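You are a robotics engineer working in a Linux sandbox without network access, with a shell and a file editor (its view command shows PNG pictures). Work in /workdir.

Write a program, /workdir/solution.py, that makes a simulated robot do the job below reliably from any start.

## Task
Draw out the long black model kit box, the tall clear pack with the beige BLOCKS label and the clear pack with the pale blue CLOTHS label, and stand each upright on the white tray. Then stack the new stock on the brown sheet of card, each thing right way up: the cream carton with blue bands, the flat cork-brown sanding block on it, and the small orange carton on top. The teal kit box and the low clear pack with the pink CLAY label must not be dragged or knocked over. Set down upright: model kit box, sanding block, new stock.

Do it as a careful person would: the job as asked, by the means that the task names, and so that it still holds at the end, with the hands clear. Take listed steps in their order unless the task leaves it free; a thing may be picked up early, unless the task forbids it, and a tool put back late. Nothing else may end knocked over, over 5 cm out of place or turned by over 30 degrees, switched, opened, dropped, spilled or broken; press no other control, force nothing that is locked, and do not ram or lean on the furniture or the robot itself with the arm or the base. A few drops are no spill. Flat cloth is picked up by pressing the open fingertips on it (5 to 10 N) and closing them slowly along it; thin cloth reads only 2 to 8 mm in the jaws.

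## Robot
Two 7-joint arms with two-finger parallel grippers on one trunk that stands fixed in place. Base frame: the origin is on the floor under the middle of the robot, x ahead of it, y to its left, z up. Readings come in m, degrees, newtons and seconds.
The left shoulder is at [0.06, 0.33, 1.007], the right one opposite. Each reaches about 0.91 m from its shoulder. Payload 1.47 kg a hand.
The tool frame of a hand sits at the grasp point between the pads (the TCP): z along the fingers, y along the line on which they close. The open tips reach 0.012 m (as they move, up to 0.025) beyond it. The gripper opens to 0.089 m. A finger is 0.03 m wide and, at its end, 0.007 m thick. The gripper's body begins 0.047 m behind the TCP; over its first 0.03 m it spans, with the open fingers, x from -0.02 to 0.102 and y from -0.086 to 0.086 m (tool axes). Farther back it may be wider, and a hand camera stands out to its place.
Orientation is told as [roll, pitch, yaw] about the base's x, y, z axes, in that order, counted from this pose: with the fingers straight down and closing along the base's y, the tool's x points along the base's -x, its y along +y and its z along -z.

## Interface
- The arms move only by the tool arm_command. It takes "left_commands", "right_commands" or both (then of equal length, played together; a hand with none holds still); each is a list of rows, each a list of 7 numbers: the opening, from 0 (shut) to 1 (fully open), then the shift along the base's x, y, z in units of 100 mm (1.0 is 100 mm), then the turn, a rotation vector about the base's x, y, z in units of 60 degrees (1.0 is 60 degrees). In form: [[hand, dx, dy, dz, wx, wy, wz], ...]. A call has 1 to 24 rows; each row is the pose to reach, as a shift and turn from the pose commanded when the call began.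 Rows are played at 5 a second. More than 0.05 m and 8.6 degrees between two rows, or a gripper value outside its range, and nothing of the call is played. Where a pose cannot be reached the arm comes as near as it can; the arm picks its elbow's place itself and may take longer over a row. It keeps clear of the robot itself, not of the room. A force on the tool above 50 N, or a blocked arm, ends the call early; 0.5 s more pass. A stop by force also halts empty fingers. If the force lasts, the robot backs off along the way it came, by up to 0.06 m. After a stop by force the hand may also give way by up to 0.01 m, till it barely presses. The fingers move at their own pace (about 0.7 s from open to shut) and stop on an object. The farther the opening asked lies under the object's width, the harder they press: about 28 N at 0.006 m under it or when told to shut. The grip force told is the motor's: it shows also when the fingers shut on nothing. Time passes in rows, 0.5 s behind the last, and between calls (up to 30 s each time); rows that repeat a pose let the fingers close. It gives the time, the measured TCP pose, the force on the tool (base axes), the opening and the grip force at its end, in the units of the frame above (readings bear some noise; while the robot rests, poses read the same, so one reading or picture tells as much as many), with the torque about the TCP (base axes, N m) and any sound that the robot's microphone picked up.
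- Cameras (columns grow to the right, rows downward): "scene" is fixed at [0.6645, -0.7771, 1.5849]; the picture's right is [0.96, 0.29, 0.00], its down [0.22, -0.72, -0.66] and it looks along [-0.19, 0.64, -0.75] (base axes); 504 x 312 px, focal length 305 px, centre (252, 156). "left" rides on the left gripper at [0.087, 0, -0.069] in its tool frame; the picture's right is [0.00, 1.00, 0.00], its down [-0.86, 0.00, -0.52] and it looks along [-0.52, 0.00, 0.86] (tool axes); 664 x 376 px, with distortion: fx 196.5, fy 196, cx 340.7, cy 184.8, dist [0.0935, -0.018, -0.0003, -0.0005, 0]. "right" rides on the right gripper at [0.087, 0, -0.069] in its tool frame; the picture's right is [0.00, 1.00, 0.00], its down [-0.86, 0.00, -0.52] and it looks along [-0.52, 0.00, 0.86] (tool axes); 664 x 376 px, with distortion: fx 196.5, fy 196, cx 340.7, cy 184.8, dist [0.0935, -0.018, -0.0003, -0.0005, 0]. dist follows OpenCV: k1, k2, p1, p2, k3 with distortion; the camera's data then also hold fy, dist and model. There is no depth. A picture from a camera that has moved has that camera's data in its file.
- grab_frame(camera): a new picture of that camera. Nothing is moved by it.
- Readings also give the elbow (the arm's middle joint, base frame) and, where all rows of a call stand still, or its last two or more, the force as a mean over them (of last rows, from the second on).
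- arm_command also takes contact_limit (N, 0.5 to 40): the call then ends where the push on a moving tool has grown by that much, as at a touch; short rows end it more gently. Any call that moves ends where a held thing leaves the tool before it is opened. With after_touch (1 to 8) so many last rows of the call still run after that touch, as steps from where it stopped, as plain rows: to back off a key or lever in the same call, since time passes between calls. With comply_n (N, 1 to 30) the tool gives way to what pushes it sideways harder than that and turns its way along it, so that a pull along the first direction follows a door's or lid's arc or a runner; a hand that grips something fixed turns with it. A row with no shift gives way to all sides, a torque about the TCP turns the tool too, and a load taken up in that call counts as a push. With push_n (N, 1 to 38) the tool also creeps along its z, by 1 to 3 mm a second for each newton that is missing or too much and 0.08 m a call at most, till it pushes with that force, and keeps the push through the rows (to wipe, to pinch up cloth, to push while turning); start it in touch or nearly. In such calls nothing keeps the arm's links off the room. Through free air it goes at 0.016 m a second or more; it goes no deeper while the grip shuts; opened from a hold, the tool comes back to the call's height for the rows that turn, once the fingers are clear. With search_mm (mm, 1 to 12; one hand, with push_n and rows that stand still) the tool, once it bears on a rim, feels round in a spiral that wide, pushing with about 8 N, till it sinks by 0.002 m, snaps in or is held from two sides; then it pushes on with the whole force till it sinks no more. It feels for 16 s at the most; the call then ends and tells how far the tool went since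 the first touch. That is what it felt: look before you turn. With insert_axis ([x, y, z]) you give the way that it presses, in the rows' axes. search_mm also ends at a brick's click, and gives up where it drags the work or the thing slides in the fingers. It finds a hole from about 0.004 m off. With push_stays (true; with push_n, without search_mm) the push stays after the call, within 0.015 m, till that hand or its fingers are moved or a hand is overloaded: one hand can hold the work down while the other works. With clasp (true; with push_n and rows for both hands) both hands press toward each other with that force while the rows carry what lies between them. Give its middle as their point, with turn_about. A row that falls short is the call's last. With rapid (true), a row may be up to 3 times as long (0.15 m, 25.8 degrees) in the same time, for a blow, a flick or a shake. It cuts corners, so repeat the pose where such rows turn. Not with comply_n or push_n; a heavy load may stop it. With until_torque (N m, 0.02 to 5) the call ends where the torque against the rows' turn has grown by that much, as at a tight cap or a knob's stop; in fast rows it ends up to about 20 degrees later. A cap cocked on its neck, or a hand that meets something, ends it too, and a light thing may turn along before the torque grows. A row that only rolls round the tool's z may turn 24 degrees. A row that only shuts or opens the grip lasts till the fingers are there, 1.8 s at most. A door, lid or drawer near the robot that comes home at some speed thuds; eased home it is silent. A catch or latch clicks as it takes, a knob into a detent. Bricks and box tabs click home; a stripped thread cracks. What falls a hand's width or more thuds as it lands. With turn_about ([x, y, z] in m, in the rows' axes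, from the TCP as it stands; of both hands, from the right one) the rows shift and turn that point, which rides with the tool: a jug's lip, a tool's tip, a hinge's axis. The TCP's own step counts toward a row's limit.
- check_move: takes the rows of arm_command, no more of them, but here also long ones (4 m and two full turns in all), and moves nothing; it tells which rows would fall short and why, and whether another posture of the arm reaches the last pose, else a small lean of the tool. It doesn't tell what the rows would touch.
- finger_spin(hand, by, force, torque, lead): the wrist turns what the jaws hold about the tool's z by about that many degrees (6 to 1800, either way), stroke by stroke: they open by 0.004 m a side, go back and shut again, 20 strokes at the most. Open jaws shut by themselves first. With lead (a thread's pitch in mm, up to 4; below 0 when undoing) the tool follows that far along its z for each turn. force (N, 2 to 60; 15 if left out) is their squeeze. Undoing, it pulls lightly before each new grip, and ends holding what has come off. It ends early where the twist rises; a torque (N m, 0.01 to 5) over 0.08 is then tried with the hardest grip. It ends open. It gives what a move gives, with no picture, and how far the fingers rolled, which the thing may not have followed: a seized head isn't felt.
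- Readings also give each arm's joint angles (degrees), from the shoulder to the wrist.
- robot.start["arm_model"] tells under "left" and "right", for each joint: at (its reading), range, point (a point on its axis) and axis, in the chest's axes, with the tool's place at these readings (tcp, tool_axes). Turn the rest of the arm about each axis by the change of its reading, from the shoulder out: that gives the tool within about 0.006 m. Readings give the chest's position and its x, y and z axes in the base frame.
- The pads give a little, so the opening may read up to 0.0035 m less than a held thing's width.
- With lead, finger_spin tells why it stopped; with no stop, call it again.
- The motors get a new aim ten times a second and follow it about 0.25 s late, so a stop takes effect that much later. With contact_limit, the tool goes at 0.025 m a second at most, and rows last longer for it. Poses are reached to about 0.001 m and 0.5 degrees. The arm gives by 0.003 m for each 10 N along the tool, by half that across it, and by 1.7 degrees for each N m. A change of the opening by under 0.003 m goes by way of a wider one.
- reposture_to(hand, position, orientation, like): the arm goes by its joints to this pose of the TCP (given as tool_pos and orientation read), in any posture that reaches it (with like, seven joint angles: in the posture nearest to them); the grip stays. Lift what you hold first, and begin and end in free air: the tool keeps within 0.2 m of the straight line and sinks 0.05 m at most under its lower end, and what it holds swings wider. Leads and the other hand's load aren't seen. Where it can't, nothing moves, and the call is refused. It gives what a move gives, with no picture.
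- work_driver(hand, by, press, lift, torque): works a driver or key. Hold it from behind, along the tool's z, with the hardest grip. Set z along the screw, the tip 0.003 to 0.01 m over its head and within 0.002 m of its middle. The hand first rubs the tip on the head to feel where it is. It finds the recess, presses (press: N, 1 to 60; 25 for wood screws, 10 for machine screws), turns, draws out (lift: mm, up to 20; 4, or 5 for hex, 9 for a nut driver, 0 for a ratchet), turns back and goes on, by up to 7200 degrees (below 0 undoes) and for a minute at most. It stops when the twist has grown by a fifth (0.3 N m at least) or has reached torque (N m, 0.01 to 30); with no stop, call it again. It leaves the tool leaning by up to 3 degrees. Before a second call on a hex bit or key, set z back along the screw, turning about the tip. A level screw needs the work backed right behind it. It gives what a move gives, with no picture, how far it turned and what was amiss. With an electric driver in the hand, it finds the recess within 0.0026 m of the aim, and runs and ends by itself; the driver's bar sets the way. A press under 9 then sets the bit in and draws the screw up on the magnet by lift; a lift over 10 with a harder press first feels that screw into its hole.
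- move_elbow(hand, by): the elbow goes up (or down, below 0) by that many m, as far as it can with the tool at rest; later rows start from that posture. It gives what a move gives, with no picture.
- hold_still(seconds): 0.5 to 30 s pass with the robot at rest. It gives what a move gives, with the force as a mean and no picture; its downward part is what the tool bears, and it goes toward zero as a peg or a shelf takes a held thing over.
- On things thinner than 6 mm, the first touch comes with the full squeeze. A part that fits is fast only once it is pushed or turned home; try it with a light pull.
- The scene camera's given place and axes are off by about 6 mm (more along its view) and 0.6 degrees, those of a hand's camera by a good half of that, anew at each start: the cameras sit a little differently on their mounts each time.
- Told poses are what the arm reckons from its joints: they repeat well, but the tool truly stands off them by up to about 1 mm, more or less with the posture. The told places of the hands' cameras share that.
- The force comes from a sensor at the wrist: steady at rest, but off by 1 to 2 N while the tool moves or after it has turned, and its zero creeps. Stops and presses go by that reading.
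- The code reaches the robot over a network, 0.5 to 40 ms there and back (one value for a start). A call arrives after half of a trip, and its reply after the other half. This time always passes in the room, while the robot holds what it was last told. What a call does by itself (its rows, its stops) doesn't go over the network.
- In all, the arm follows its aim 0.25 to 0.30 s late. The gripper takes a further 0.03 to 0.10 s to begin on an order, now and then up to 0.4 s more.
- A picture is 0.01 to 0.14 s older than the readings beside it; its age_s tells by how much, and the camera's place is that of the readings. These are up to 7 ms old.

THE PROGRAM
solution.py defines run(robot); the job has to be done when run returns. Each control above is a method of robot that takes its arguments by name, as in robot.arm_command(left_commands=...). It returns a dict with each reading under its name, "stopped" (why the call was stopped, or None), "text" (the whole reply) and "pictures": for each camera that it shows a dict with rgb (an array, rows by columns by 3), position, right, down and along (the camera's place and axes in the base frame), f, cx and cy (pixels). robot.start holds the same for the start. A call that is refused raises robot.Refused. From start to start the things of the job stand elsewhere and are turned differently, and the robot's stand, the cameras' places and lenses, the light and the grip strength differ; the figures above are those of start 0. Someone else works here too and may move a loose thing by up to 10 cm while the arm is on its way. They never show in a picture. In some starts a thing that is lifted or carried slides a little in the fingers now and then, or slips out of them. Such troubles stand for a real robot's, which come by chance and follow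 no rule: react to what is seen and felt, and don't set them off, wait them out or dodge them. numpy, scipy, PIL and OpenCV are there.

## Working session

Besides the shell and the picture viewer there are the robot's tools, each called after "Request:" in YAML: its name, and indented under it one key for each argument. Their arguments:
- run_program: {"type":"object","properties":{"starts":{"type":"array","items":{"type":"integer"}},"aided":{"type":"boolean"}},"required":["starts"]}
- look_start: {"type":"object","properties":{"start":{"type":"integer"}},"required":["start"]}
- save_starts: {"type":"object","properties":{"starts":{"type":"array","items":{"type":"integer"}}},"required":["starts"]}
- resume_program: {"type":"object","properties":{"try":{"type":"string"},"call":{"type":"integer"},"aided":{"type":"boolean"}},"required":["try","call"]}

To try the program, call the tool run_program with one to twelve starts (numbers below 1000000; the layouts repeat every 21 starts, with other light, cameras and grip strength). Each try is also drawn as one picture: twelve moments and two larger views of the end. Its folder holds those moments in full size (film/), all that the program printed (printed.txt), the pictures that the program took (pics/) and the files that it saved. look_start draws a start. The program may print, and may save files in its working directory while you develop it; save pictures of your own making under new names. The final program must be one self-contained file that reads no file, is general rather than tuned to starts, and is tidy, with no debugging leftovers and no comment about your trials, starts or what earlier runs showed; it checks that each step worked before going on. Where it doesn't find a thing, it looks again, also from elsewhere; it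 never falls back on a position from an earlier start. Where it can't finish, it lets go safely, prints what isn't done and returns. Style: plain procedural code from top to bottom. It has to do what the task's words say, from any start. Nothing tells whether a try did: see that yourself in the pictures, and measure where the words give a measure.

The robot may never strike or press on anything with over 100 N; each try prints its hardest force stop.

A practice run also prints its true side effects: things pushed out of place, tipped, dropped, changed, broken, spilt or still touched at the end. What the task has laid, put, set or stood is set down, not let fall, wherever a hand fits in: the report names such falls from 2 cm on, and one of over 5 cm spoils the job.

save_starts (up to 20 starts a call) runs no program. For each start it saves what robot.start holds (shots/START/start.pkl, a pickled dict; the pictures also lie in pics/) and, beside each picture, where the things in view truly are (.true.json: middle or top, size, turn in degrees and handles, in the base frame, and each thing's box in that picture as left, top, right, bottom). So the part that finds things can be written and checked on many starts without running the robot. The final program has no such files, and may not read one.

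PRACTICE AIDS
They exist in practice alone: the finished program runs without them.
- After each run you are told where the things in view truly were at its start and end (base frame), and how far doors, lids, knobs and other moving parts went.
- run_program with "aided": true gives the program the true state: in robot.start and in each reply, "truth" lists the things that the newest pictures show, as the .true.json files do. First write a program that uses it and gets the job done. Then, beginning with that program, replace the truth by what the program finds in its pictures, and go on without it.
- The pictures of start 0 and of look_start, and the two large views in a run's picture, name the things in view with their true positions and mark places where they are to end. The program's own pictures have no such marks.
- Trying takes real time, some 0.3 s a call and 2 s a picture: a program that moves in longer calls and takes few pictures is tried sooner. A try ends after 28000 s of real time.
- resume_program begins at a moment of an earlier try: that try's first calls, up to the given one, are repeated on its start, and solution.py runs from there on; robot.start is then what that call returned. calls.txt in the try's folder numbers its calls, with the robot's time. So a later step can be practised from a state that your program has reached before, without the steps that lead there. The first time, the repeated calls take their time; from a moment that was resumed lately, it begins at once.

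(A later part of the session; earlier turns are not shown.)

Request:
run_program:
  starts: [77,79,81,84,86,87]
  aided: true

```text
start 77: the program ran to its end; ended at 601 s after 336 calls; force stops 0; side effects: sander was dropped, not set down; picture: runs/013_start77/film.png
truly, at the start (base frame, m): model kit box middle [0.57, 0.072, 0.892], turned -90.0 degrees; drying tray middle [0.61, -0.261, 0.806], turned 0.0 degrees; sanding block pack middle [0.555, 0.004, 0.859], turned -90.0 degrees; cloth pack middle [0.565, -0.056, 0.844], turned -90.0 degrees; putty box middle [0.525, 0.511, 0.838], turned -11.0 degrees; cardboard sheet middle [0.6, 0.05, 0.802], turned 0.0 degrees; sanding block middle [0.67, 0.256, 0.815], turned -5.0 degrees; sanding sponge pack middle [0.664, 0.627, 0.822], turned -113.0 degrees; model kit box middle [0.63, 0.155, 0.894], turned -90.0 degrees; clay pack middle [0.57, -0.115, 0.823], turned 0.0 degrees
truly, at the end (base frame, m): model kit box middle [0.61, -0.325, 0.892], turned -89.0 degrees; drying tray middle [0.61, -0.261, 0.806], turned 0.0 degrees; sanding block pack middle [0.677, -0.192, 0.859], turned -90.0 degrees; cloth pack middle [0.539, -0.211, 0.844], turned 0.0 degrees; putty box middle [0.565, 0.01, 0.842], turned 0.0 degrees; cardboard sheet middle [0.6, 0.05, 0.802], turned 0.0 degrees; sanding block middle [0.597, 0.081, 0.837], turned 0.0 degrees; sanding sponge pack middle [0.664, 0.627, 0.822], turned -113.0 degrees; model kit box middle [0.63, 0.155, 0.894], turned -90.0 degrees; clay pack middle [0.57, -0.12, 0.823], turned 0.0 degrees; support raft middle [0.5, -0.5, 0.812], turned -90.0 degrees
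truly, parts that move: kitchen scale tare button slides from 0 (shut) to 2 (open) mm: -0 at the start, -0 to -0 on the way, -0 at the end; curing chamber door turns from 0 (shut) to 115 (open) degrees: 0 at the start, 0 to 0 on the way, 0 at the end
the CLOTHS pack slipped out of the fingers
the right hand fell short of its goal
the cream carton slipped out of the fingers
the sanding block slipped out of the fingers
the hand cannot get at the sanding block
Not done: the sanding block on the cream carton; the orange 
EV thud@77 DROP:cloths:[0.557, -0.039, 0.834]:tilt90 cloths^90/90 cloths^90/90 cloths^90/90 slide:cloths:8 cloths^0/0 thud@194 DROP:cream:[0.533, 0.397, 0.838]:tilt0 cream^0/0 cork~49mm@slide_clear cork thud@243 DROP:cork:[0.597, 0.081, 0.837]:tilt46 cork^180/46 cork^180/46 cork^180/46 cork^180/46 cork^180/46 cork^180/46 cork^180/46 cork^180/46 cork^180/46 cork^180/46 cork^180/46 | calls 336 real 979

start 79: the program ran to its end; ended at 464 s after 246 calls; force stops 0; side effects: putty box was dropped, not set down; putty box was let fall 23 cm into its place; picture: runs/013_start79/film.png
truly, at the start (base frame, m): model kit box middle [0.52, 0.022, 0.892], turned -90.0 degrees; drying tray middle [0.56, -0.311, 0.806], turned 0.0 degrees; sanding block pack middle [0.653, -0.095, 0.859], turned -11.0 degrees; cloth pack middle [0.472, -0.073, 0.844], turned -79.0 degrees; putty box middle [0.448, 0.354, 0.838], turned -147.0 degrees; cardboard sheet middle [0.55, 0.0, 0.802], turned 0.0 degrees; sanding block middle [0.617, 0.311, 0.815], turned -122.0 degrees; sanding sponge pack middle [0.431, 0.545, 0.822], turned 30.0 degrees; model kit box middle [0.58, 0.105, 0.894], turned -90.0 degrees; clay pack middle [0.52, -0.166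, 0.823], turned 0.0 degrees
truly, at the end (base frame, m): model kit box middle [0.558, -0.375, 0.892], turned -90.0 degrees; drying tray middle [0.56, -0.311, 0.806], turned 0.0 degrees; sanding block pack middle [0.63, -0.242, 0.859], turned -89.0 degrees; cloth pack middle [0.491, -0.262, 0.844], turned 0.0 degrees; putty box middle [0.515, -0.038, 0.842], turned 180.0 degrees; cardboard sheet middle [0.55, 0.0, 0.802], turned 0.0 degrees; sanding block middle [0.515, -0.038, 0.895], turned 180.0 degrees; sanding sponge pack middle [0.514, -0.037, 0.932], turned 89.0 degrees; model kit box middle [0.58, 0.105, 0.894], turned -90.0 degrees; clay pack middle [0.52, -0.167, 0.823], turned 1.0 degrees; support raft middle [0.45, -0.55, 0.812], turned -90.0 degrees; printed hull middle [0.55, -0.6, 0.815], turned -90.0 degrees
truly, parts that move: curing chamber door turns from 0 (shut) to 115 (open) degrees: 0 at the start, 0 to 0 on the way, 0 at the end; kitchen scale tare button slides from 0 (shut) to 2 (open) mm: -0 at the start, -0 to -0 on the way, -0 at the end
the cream carton slipped out of the fingers
the sanding block slipped out of the fingers
the orange carton slipped out of the fingers
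The job is done.
EV thud@96 DROP:cream:[0.526, -0.03, 0.839]:tilt90 cream^90/90 slide:cream:-213 cream^90/90 cream^0/0 slide:cream:-25 slide:cork:54 DROP:cork:[0.561, 0.118, 1.0]:tilt0 cork^0/0 slide:cork:-53 thud@213 DROP:orange:[0.45, 0.397, 0.822]:tilt0 orange^0/0 slide:orange:-239 | calls 246 real 770

start 81: the program ran to its end; ended at 335 s after 169 calls; force stops 0; side effects: blue pack tipped; blue pack was dropped, not set down; cloth pack was let fall 18 cm into its place; picture: runs/013_start81/film.png
truly, at the start (base frame, m): model kit box middle [0.57, 0.022, 0.892], turned -90.0 degrees; drying tray middle [0.61, -0.311, 0.806], turned 0.0 degrees; sanding block pack middle [0.555, -0.046, 0.859], turned -90.0 degrees; cloth pack middle [0.565, -0.106, 0.844], turned -90.0 degrees; putty box middle [0.487, 0.254, 0.838], turned -9.0 degrees; cardboard sheet middle [0.6, 0.0, 0.802], turned 0.0 degrees; sanding block middle [0.672, 0.379, 0.815], turned 21.0 degrees; sanding sponge pack middle [0.486, 0.401, 0.822], turned -29.0 degrees; model kit box middle [0.63, 0.105, 0.894], turned -90.0 degrees; clay pack middle [0.57, -0.165, 0.823], turned 0.0 degrees
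truly, at the end (base frame, m): model kit box middle [0.609, -0.373, 0.892], turned -89.0 degrees; drying tray middle [0.61, -0.311, 0.806], turned 0.0 degrees; sanding block pack middle [0.679, -0.24, 0.859], turned -90.0 degrees; cloth pack middle [0.541, -0.041, 0.844], turned 99.0 degrees; putty box middle [0.487, 0.254, 0.838], turned -9.0 degrees; cardboard sheet middle [0.6, 0.0, 0.802], turned 0.0 degrees; sanding block middle [0.672, 0.379, 0.815], turned 21.0 degrees; sanding sponge pack middle [0.486, 0.401, 0.822], turned -29.0 degrees; model kit box middle [0.63, 0.105, 0.894], turned -90.0 degrees; clay pack middle [0.569, -0.169, 0.823], turned 0.0 degrees; support raft middle [0.5, -0.55, 0.812], turned -90.0 degrees; printed hull middle [0.6, -0.6, 0.815], turned -90.0 degrees
the CLOTHS pack slipped out of the fingers
the CLOTHS pack is not seen clearly
Not found: the CLOTHS pack
Not done: the CLOTHS pack on the tray; the cream carton on t
EV thud@77 DROP:cloths:[0.559, -0.083, 0.834]:tilt90 cloths^90/90 cloths^90/90 cloths^90/90 | calls 169 real 584

start 84: the program ran to its end; ended at 686 s after 355 calls; force stops 0; side effects: none; picture: runs/013_start84/film.png
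truly, at the start (base frame, m): model kit box middle [0.52, -0.028, 0.892], turned -90.0 degrees; drying tray middle [0.56, -0.361, 0.806], turned 0.0 degrees; sanding block pack middle [0.505, -0.096, 0.859], turned -90.0 degrees; cloth pack middle [0.515, -0.156, 0.844], turned -90.0 degrees; putty box middle [0.465, 0.347, 0.838], turned 14.0 degrees; cardboard sheet middle [0.55, -0.05, 0.802], turned 0.0 degrees; sanding block middle [0.605, 0.182, 0.815], turned 66.0 degrees; sanding sponge pack middle [0.493, 0.492, 0.822], turned -123.0 degrees; model kit box middle [0.58, 0.055, 0.894], turned -90.0 degrees; clay pack middle [0.52, -0.215, 0.823], turned 0.0 degrees; cockpit print middle [0.79, -0.08, 0.918], turned -90.0 degrees
truly, at the end (base frame, m): model kit box middle [0.56, -0.421, 0.892], turned -90.0 degrees; drying tray middle [0.56, -0.361, 0.806], turned 0.0 degrees; sanding block pack middle [0.63, -0.289, 0.859], turned -90.0 degrees; cloth pack middle [0.49, -0.287, 0.844], turned -89.0 degrees; putty box middle [0.514, -0.087, 0.842], turned 0.0 degrees; cardboard sheet middle [0.55, -0.05, 0.802], turned 0.0 degrees; sanding block middle [0.514, -0.086, 0.895], turned 0.0 degrees; sanding sponge pack middle [0.515, -0.086, 0.932], turned -89.0 degrees; model kit box middle [0.58, 0.055, 0.894], turned -90.0 degrees; clay pack middle [0.52, -0.215, 0.823], turned 0.0 degrees; support raft middle [0.45, -0.6, 0.812], turned -90.0 degrees; printed hull middle [0.55, -0.65, 0.815], turned -90.0 degrees
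truly, parts that move: curing chamber door turns from 0 (shut) to 115 (open) degrees: 0 at the start, 0 to 0 on the way, 0 at the end; kitchen scale tare button slides from 0 (shut) to 2 (open) mm: -0 at the start, -0 to -0 on the way, -0 at the end
the cream carton slipped out of the fingers
stopped in row 1 (left hand): the held thing left the tool; 
the sanding block slipped out of the fingers
the orange carton slipped out of the fingers
The job is done.
EV slide:cream:45 DROP:cream:[0.498, 0.058, 1.023]:tilt0 thud@97 cream~233mm@review cream^90/90 cream^90/90 thud@160 cream^90/90 cream^180/180 cream^90/90 thud@250 cream^0/0 slide:cream:-128 slide:cork:7 slide:cork:46 DROP:cork:[0.556, 0.044, 1.0]:tilt0 cork^0/0 slide:cork:-53 slide:cork:8 thud@322 DROP:orange:[0.494, 0.387, 0.822]:tilt0 orange^0/0 slide:orange:-239 | calls 355 real 1130

start 86: the program ran to its end; ended at 530 s after 258 calls; force stops 0; side effects: block pack tipped; block pack is still touched; picture: runs/013_start86/film.png
truly, at the start (base frame, m): model kit box middle [0.47, -0.028, 0.892], turned -90.0 degrees; drying tray middle [0.51, -0.361, 0.806], turned 0.0 degrees; sanding block pack middle [0.455, -0.096, 0.859], turned -90.0 degrees; cloth pack middle [0.465, -0.156, 0.844], turned -90.0 degrees; putty box middle [0.532, 0.433, 0.838], turned -67.0 degrees; cardboard sheet middle [0.5, -0.05, 0.802], turned 0.0 degrees; sanding block middle [0.544, 0.175, 0.815], turned 8.0 degrees; sanding sponge pack middle [0.42, 0.235, 0.822], turned 29.0 degrees; model kit box middle [0.53, 0.055, 0.894], turned -90.0 degrees; clay pack middle [0.47, -0.215, 0.823], turned 0.0 degrees; cockpit print middle [0.74, -0.08, 0.918], turned -90.0 degrees; turret print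 middle [0.74, -0.018, 0.921], turned -90.0 degrees; loaded build plate middle [0.74, -0.05, 0.856], turned -90.0 degrees
truly, at the end (base frame, m): model kit box middle [0.508, -0.423, 0.892], turned -85.0 degrees; drying tray middle [0.51, -0.358, 0.806], turned 3.0 degrees; sanding block pack middle [0.348, -0.5, 1.135], turned 153.0 degrees; cloth pack middle [0.465, -0.155, 0.844], turned -89.0 degrees; putty box middle [0.532, 0.433, 0.838], turned -67.0 degrees; cardboard sheet middle [0.5, -0.05, 0.802], turned 0.0 degrees; sanding block middle [0.544, 0.175, 0.815], turned 8.0 degrees; sanding sponge pack middle [0.42, 0.235, 0.822], turned 29.0 degrees; model kit box middle [0.53, 0.055, 0.894], turned -90.0 degrees; clay pack middle [0.469, -0.213, 0.823], turned 1.0 degrees; support raft middle [0.4, -0.6, 0.812], turned -90.0 degrees; printed hull middle [0.5, -0.65, 0.815], turned -90.0 degrees; printed cockpit middle [0.67, 0.42, 0.812], turned -90.0 degrees; printed collar middle [0.67, 0.51, 0.813], turned -50.0 degrees
truly, parts that move: curing chamber door turns from 0 (shut) to 115 (open) degrees: 0 at the start, 0 to 0 on the way, 0 at the end
the BLOCKS pack slipped out of the fingers
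stopped in row 5 (right hand): the arm was blocked; the comm
stopped in row 6 (right hand): the arm was blocked (forearm 
stopped in row 7 (right hand): the arm was blocked (forearm 
stopped in row 6 (right hand): the arm was blocked; the comm
While clearing the hands: stopped in row 6 (right hand): the
Not done: the BLOCKS pack on the tray; the CLOTHS pack on th
EV DROP:blocks:[0.581, -0.324, 0.831]:tilt90 blocks^90/90 black~8mm@set_aside/put_down tray~8mm@set_aside/put_down blocks^90/90 blocks^90/90 blocks^90/90 blocks^90/90 blocks^90/90 | calls 258 real 953

start 87: the program ran to its end; ended at 430 s after 234 calls; force stops 0; side effects: putty box tipped; putty box was dropped, not set down; putty box was let fall 24 cm into its place; picture: runs/013_start87/film.png
truly, at the start (base frame, m): model kit box middle [0.52, 0.022, 0.892], turned -90.0 degrees; drying tray middle [0.56, -0.311, 0.806], turned 0.0 degrees; sanding block pack middle [0.505, -0.046, 0.859], turned -90.0 degrees; cloth pack middle [0.515, -0.106, 0.844], turned -90.0 degrees; putty box middle [0.572, 0.265, 0.838], turned -22.0 degrees; cardboard sheet middle [0.55, 0.0, 0.802], turned 0.0 degrees; sanding block middle [0.627, 0.402, 0.815], turned 80.0 degrees; sanding sponge pack middle [0.441, 0.385, 0.822], turned 34.0 degrees; model kit box middle [0.58, 0.105, 0.894], turned -90.0 degrees; clay pack middle [0.52, -0.165, 0.823], turned 0.0 degrees; cockpit print middle [0.79, -0.03, 0.918], turned -90.0 degrees; loaded build plate middle [0.79, 0.0, 0.856], turned -90.0 degrees; turret print middle [0.79, 0.032, 0.921], turned -90.0 degrees; printed cockpit middle [0.77, 0.21, 0.814], turned -70.0 degrees; steel parts tray middle [0.77, 0.25, 0.81], turned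 -88.0 degrees; printed turret middle [0.77, 0.29, 0.817], turned -70.0 degrees
truly, at the end (base frame, m): model kit box middle [0.56, -0.374, 0.892], turned -90.0 degrees; drying tray middle [0.56, -0.312, 0.806], turned 0.0 degrees; sanding block pack middle [0.631, -0.239, 0.859], turned -89.0 degrees; cloth pack middle [0.49, -0.26, 0.844], turned -179.0 degrees; putty box middle [0.643, 0.209, 0.835], turned -10.0 degrees; cardboard sheet middle [0.55, 0.0, 0.802], turned 0.0 degrees; sanding block middle [0.627, 0.402, 0.815], turned 80.0 degrees; sanding sponge pack middle [0.441, 0.385, 0.822], turned 34.0 degrees; model kit box middle [0.58, 0.105, 0.894], turned -90.0 degrees; clay pack middle [0.519, -0.171, 0.822], turned 0.0 degrees; support raft middle [0.45, -0.55, 0.812], turned -90.0 degrees; printed hull middle [0.55, -0.6, 0.815], turned -90.0 degrees
truly, parts that move: curing chamber door turns from 0 (shut) to 115 (open) degrees: 0 at the start, 0 to 0 on the way, 0 at the end
the CLOTHS pack slipped out of the fingers
the cream carton slipped out of the fingers
the hand cannot get at the cream carton
Not done: the cream carton on the card; the sanding block on
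EV thud@79 clay~6mm@put_down tray DROP:cloths:[0.506, -0.087, 0.834]:tilt90 cloths^90/90 cloths^90/90 cloths^0/0 slide:cloths:-20 thud@161 DROP:cream:[0.643, 0.209, 0.835]:tilt90 cream^91/90 cream^89/90 cream^89/90 cream^89/90 cream^89/90 cream^89/90 cream^89/90 cream^89/90 cream^89/90 cream^89/90 cream^89/90 cream^89/90 | calls 234 real 755
```

```bash
cd /workdir && grep -B9 -A3 "^ *160 \|^ *250 " runs/013_start84/log.txt | grep -v "V sought\|shot" | cut -c1-190; echo; grep -m1 -B14 "## Looking again: stopped" runs/013_start86/log.txt | grep -v "V \|shot"| cut -c1-330; grep -m1 "forearm" runs/013_start86/log.txt | cut -c1-300;  grep -m1 "##.*forearm" runs/013_start86/log.txt | cut -c1-300
```

```text
    157 314.3 l [0.4683, 0.2228, 0.876] [-0.2, 45.0, 140.7] F [-0.4, 0.5, 0.9] [-0.02, 0.02, -0.02] g 0.0693 10.5 
      T cream [0.486, 0.208, 0.857] 56.0 90
    158 315.2 l [0.4683, 0.2223, 0.8761] [-0.1, 45.0, 140.7] F [0.1, -0.4, 0.4] [-0.02, 0.0, -0.03] g 0.0689 15.1 
      T cream [0.487, 0.208, 0.857] -84.0 90
 set_aside
      R [0.488, 0.232, 0.838] [[-0.16, -0.99, -0.0], [0.99, -0.16, -0.0], [0.0, -0.0, 1.0]]
  put_down
    159 316.5 l [0.4679, 0.2223, 0.884] [-0.2, 44.9, 140.7] F [-0.1, 0.2, -1.2] [0.02, 0.02, 0.0] g 0.0689 14.5 
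      T cream [0.486, 0.208, 0.865] 116.0 90 inhand [3.0, -0.0, 30.0] est [2.0, 0.0, 28.0]
    160 319.6 l [0.4674, 0.2221, 1.0629] [-0.2, 45.1, 140.8] F [-0.1, 0.2, -0.1] [-0.02, -0.01, -0.01] g 0.0648 0.1 stopped in row 9 (left hand): the held thing left the tool; the commanded 
      T cream [0.487, 0.208, 0.857] 141.0 90 inhand [-129.0, -1.0, 162.0] est [2.0, 0.0, 28.0]
## Looking again: the cream carton slipped out of the fingers
 review
--
    247 501.4 l [0.4826, 0.2139, 0.8918] [0.2, -34.8, 40.9] F [0.2, -1.2, 4.1] [0.03, 0.08, 0.01] g 0.0703 17.1 
      T cream [0.486, 0.216, 0.857] -34.0 90
 set_aside
      R [0.488, 0.232, 0.838] [[0.16, 0.99, -0.0], [-0.99, 0.16, -0.0], [-0.0, 0.0, 1.0]]
  put_down
    248 502.9 l [0.4798, 0.2307, 0.8982] [0.2, -34.8, 40.9] F [-0.2, -0.2, -1.4] [0.03, -0.03, 0.0] g 0.0703 16.8 
      T cream [0.484, 0.233, 0.864] 20.0 90 inhand [16.0, -1.0, 31.0] est [19.0, -0.0, 29.0]
    249 505.1 l [0.48, 0.2299, 1.0674] [0.2, -34.8, 40.9] F [-0.1, 0.0, -1.4] [0.0, -0.02, -0.01] g 0.07 16.4 
      T cream [0.484, 0.232, 1.033] 19.0 90 inhand [16.0, -1.0, 31.0] est [19.0, -0.0, 29.0]
    250 509.4 l [0.4938, 0.2661, 1.0663] [-0.2, 54.7, 81.0] F [0.1, -0.1, 0.2] [0.13, -0.04, -0.08] g 0.064 0.2  ('heard', 'thud')
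      T cream [0.494, 0.266, 0.838] -94.0 0 inhand [-186.0, 0.0, 132.0] est [19.0, -0.0, 29.0]
## Looking again: the cream carton slipped out of the fingers
 review

      G blocks None
      G blocks ([-0.0, 0.004, 0.021], [0.0, -0.82, -0.57], 0.089, np.float64(0.08))
      R [0.559, -0.092, 0.832] [[0.34, 0.94, 0.0], [0.0, 0.0, 1.0], [0.94, -0.34, 0.0]]
  put_down
    186 371.4 r [0.5618, -0.069, 0.8347] [0.2, -0.1, 100.2] F [0.0, 0.0, -1.2] [0.0, 0.01, -0.01] g 0.08 15.5 
      T blocks [0.562, -0.067, 0.84] 33.0 90 inhand [-2.0, -1.0, -5.0] est [-0.0, 0.0, -5.0]
    187 374.0 r [0.5613, -0.0695, 1.04] [0.2, -0.1, 100.2] F [0.0, 0.1, -1.3] [-0.02, -0.01, -0.01] g 0.08 16.2 
      T blocks [0.561, -0.068, 1.046] -73.0 90 inhand [-2.0, 0.0, -6.0] est [-0.0, 0.0, -5.0]
    188 379.3 r [0.5592, -0.0838, 1.04] [0.2, 0.0, -92.8] F [0.3, 0.5, -1.1] [-0.08, 0.05, 0.0] g 0.08 15.8 
      T blocks [0.559, -0.086, 1.045] 164.0 90 inhand [-2.0, -0.0, -5.0] est [-0.0, 0.0, -5.0]
    189 382.0 r [0.5587, -0.0931, 1.0394] [0.0, 0.2, -19.7] F [1.1, 0.4, 0.8] [-0.06, 0.16, -0.01] g 0.08 16.0 
      T blocks [0.56, -0.093, 1.044] -86.0 90 inhand [-1.0, 1.0, -5.0] est [-0.0, 0.0, -5.0]
    190 383.5 r [0.5575, -0.0909, 0.9587] [-0.3, -0.4, -19.6] F [1.2, 0.6, 1.0] [-0.1, 0.19, 0.0] g 0.08 16.2 stopped in row 5 (right hand): the arm was blocked; the commanded pose is n ('the right forearm leant on something, up to 31 N', '')
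      T blocks [0.559, -0.091, 0.964] 8.0 90 inhand [-1.0, 0.0, -5.0] est [-0.0, 0.0, -5.0]
## Looking again: stopped in row 5 (right hand): the arm was blocked; the commanded pose is now the measured one
    190 383.5 r [0.5575, -0.0909, 0.9587] [-0.3, -0.4, -19.6] F [1.2, 0.6, 1.0] [-0.1, 0.19, 0.0] g 0.08 16.2 stopped in row 5 (right hand): the arm was blocked; the commanded pose is n ('the right forearm leant on something, up to 31 N', '')
## Looking again: stopped in row 6 (right hand): the arm was blocked (forearm on something outside); the commanded pose is now the measured one
```

```bash
cd /workdir && grep -E "V (sought_near|search) cloths|##| U | R " runs/013_start81/log.txt | tail -n 14 | cut -c1-150; grep -B4 "fell short" runs/013_start77/log.txt | cut -c1-330; grep -E "V search cork" runs/013_start77/log.txt | tail -n 2
```

```text
      R [0.56, -0.079, 0.854] [[-0.0, 0.0, -1.0], [0.94, -0.35, -0.0], [-0.35, -0.94, 0.0]]
      V sought_near cloths cloths 0.9 [1, 0, 0] 89.9
      U cloths [0.36, 0.93, -0.0] true tilt 90
      V sought_near cloths cloths 0.05 [3, 0, 0] -88.8
## Looking again: the CLOTHS pack is not seen clearly
      V sought_near cloths cloths 0.9 [1, 0, 0] 89.9
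      U cloths [0.36, 0.93, -0.0] true tilt 90
      V sought_near cloths cloths 0.04 [2, 0, 0] -88.8
      R [0.541, -0.04, 0.844] [[0.99, 0.16, 0.0], [-0.16, 0.99, -0.0], [-0.0, -0.0, 1.0]]
      V sought_near cloths cloths 0.0 [1, 1, 0] 0.4
      V search cloths cloths 0.29 [28, -148, 26] -9.6
      V search cloths cloths 0.28 [-28, -542, -14] -8.1
## Not found: the CLOTHS pack
## Not done: the CLOTHS pack on the tray; the cream carton on the card; the sanding block on the cream carton; the orange carton on the sanding block
      T cloths [0.568, 0.005, 1.025] 86.0 96 inhand [15.0, -1.0, 17.0] est [16.0, 0.0, 17.0]
    118 237.2 r [0.5591, 0.0023, 1.0459] [-6.6, -19.1, -178.8] F [-2.3, 0.9, -2.0] [-0.13, -0.26, -0.02] g 0.08 13.8  ('right hand out of reach, approached as far as the arm can', 'row 1 (row 1: the arm is stretched; short by 0.002 m and 5.0 degrees)')
    119 238.2 r [0.5581, 0.0022, 1.0455] [-7.5, -21.5, 177.7] F [-2.2, 0.8, -1.9] [-0.12, -0.25, -0.03] g 0.08 14.0  ('right hand out of reach, approached as far as the arm can', 'row 2 (row 2: the arm is stretched; short by 0.002 m and 5.0 degrees)')
      T cloths [0.567, 0.004, 1.024] 82.0 97 inhand [16.0, 0.0, 17.0] est [16.0, 0.0, 17.0]
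## Looking again: the right hand fell short of its goal
      V search cork cork 0.5 [-1, 0, -18] -0.5
      V search cork cork 0.58 [0, -1, -18] 0.1
```

```bash
cd /workdir; ls; wc -l dev/p*.py; cat dev/build.sh; cat dev/p1_head.py
```

```text
dev
dev_old1
dev_old2
pics
runs
shots
solution.py
start0
v
  172 dev/p1_head.py
  425 dev/p2_vision.py
  706 dev/p3_motion.py
 1303 total
#!/bin/sh
cd /workdir
(cat dev/p1_head.py; cat dev/p2_vision.py dev/p3_motion.py; for f in "$@"; do cat dev/$f.py; done) > solution.py
python -c "import ast;ast.parse(open('/workdir/solution.py').read())" && wc -l solution.py
"""Clear three things from the card onto the tray, then stack the new stock on the card.

Every thing is a box of known size. The hand cameras find and measure the boxes by their edges
and colours, a model of the hand chooses grips that keep clear of the neighbours, and each step
is checked by sight or touch before the next one begins. Lengths are in m, angles in degrees.
"""
import itertools

import cv2
import numpy as np
from scipy.optimize import least_squares
from scipy.spatial.transform import Rotation

BENCH = 0.8
SIZE = {
    "black": (0.3, 0.076, 0.176),
    "teal": (0.3, 0.084, 0.181),
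    "blocks": (0.08, 0.055, 0.11),
    "cloths": (0.1, 0.06, 0.08),
    "clay": (0.115, 0.05, 0.04),
    "cream": (0.115, 0.07, 0.076),
    "cork": (0.11, 0.062, 0.03),
    "orange": (0.085, 0.057, 0.045),
    "tray": (0.33, 0.235, 0.013),
    "card": (0.275, 0.31, 0.004),
}
TITLE = {
    "black": "the black kit box", "teal": "the teal kit box", "blocks": "the BLOCKS pack",
    "cloths": "the CLOTHS pack", "clay": "the CLAY pack", "cream": "the cream carton",
    "cork": "the sanding block", "orange": "the orange carton", "tray": "the tray", "card": "the card",
}
FLAT = ("tray", "card")
KITS = ("black", "teal")
PACKS = ("blocks", "cloths", "clay")
BANDED = ("cream", "orange")
ROUNDING = {"blocks": 0.004, "cloths": 0.004, "clay": 0.004, "cork": 0.004, "orange": 0.002}
FILM = 0.001
FAINT = 0.025
LEVEL = (0.01, 0.01, 0, 0, 0, 10)
ASKEW = (0.01, 0.01, 0.005, 8, 8, 10)
SIDEWAYS = (0, 0.002, 0, 0, 0, 0.5)
CLOSE = (0.003, 0.003, 0.001, 0, 0, 2)
FINE = (0.004, 0.003, 0.002, 0.0015)
SURE = 0.55
DOUBTFUL = 0.4

SUPPORT = {"black": "tray", "blocks": "tray", "cloths": "tray", "cream": "card", "cork": "cream", "orange": "cork"}
SPOT = {"black": (0.0, -0.065), "blocks": (0.07, 0.06), "cloths": (-0.07, 0.06), "cream": (-0.035, -0.035)}
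SHEET = 0.004
RIM = 0.004

SHOULDER = {"left": np.array([0.06, 0.33, 1.007]), "right": np.array([0.06, -0.33, 1.007])}
PARK = {"left": (0.38, 0.42, 1.13), "right": (0.35, -0.5, 1.13)}
LOOKOUTS = {
    "left": ((0.45, 0.38, 1.15, -90, 15), (0.5, 0.25, 1.12, 0, 20),
             (0.5, 0.48, 1.12, 0, 20), (0.55, 0.38, 1.12, 90, 5)),
    "right": ((0.5, -0.25, 1.15, 90, 15), (0.5, -0.02, 1.18, 0, 20),
              (0.5, -0.3, 1.12, 0, 20), (0.55, -0.15, 1.12, -90, 5)),
}
ZONE = {"teal": 0.05, "black": 0.05, "blocks": -0.1, "cloths": -0.1, "clay": -0.1,
        "cream": 0.4, "cork": 0.4, "orange": 0.4, "tray": -0.3, "card": 0.0}
FREE_HEIGHT = 1.06
REACH = 0.625
TWIST = 135
FULL_GAP = 0.089
WIDEST = 0.081
SLIDE_GAP = 0.045
DEEPEST = 0.053
STEEP = (0, 10, -10, 20, -20)
SLANTED = (45, -45, 35, -35, 55, -55)
PATIENCE = 12

UP = np.array([0.0, 0.0, 1.0])
CORNERS = np.array(list(itertools.product((-0.5, 0.5), repeat=3)))
POSTURES = (np.eye(3), np.array([[1, 0, 0], [0, 0, -1], [0, 1, 0]]), np.array([[0, 0, 1], [0, 1, 0], [-1, 0, 0]]))

reading = {}
opening = {}
mount = {}
world = {}
pattern = {}
load = {}
set_down = set()
fallen = set()
doubts = []


# ---------------------------------------------------------------- geometry

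def turn(axis, degrees):
    return Rotation.from_euler(axis, degrees, degrees=True).as_matrix()


def spin(vector):
    return cv2.Rodrigues(np.asarray(vector, float))[0]


def make_box(name, middle, axes, size=None):
    return {"name": name, "p": np.array(middle, float), "R": axes,
            "size": np.array(SIZE[name] if size is None else size)}


def corners(box):
    return box["p"] + (CORNERS * box["size"]) @ box["R"].T


def top(box):
    return corners(box)[:, 2].max()


def bottom(box):
    return corners(box)[:, 2].min()


def upright(box):
    return box["R"][2, 2] > 0.9


def levelled(R):
    """The nearest axes of which one is exactly vertical."""
    up = max(np.r_[R.T, -R.T], key=lambda axis: axis[2])
    return spin(np.cross(up, UP)) @ R


def solids(but=None):
    return [box for name, box in world.items() if name != but and name not in FLAT]


def separation(a, b):
    """The gap between two boxes; below zero where they overlap."""
    axes = np.r_[a["R"].T, b["R"].T]
    extent = np.abs(axes @ a["R"]) @ a["size"] / 2 + np.abs(axes @ b["R"]) @ b["size"] / 2
    return np.max(np.abs(axes @ (a["p"] - b["p"])) - extent)


def room(parts, R, places, boxes):
    """For each place of the tool, the least gap between these parts of it and the boxes."""
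    least = np.ones(len(places))
    tool_axes = np.c_[R, R @ turn("x", 45)]
    for box in boxes:
        axes = np.c_[box["R"], tool_axes]
        spans, shift = corners(box) @ axes, places @ axes
        low, high = spans.min(0) - shift, spans.max(0) - shift
        for part in parts:
            own = part @ R.T @ axes
            least = np.minimum(least, np.maximum(own.min(0) - high, low - own.max(0)).max(1))
    return least


def tip_reach(gap):
    """How far the fingertips stand beyond the TCP at this opening."""
    return np.interp(gap, (0.03, 0.053, 0.071, 0.089), (0.025, 0.022, 0.018, 0.012))


def hand_parts(gap):
    """The hand as convex parts, each given by its corners in the tool frame."""
    gaps = (0.0, 0.053, 0.071, 0.089)
    knuckle_y = np.interp(gap, gaps, (0.052, 0.076, 0.082, 0.087))
    knuckle_z = np.interp(gap, gaps, (-0.035, -0.05, -0.06, -0.072))
    pad, tip = gap / 2, tip_reach(gap)
    finger = [(pad, tip), (pad + 0.007, tip), (pad + 0.007, tip - 0.042), (pad, tip - 0.042)]
    rib = [(pad + 0.007, tip - 0.01), (pad + 0.015, tip - 0.01), (pad + 0.015, tip - 0.042)]
    link = [(pad, tip - 0.042), (pad + 0.018, tip - 0.042), (knuckle_y, knuckle_z + 0.008),
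            (knuckle_y, knuckle_z - 0.005), (0.025, -0.08)]
    parts = [np.array([(x, side * y, z) for x in (-half, half) for y, z in outline])
             for outline, half in ((finger, 0.016), (rib, 0.008), (link, 0.012)) for side in (-1, 1)]
    blocks = (((-0.024, 0.03), (-0.052, 0.052), (-0.15, -0.047)),
              ((-0.059, -0.03), (-0.018, 0.018), (-0.118, -0.079)),
              ((0.073, 0.11), (-0.018, 0.018), (-0.097, -0.063)),
              ((-0.042, 0.042), (-0.045, 0.045), (-0.28, -0.15)))
    return parts + [np.array(list(itertools.product(*spans))) for spans in blocks]
```

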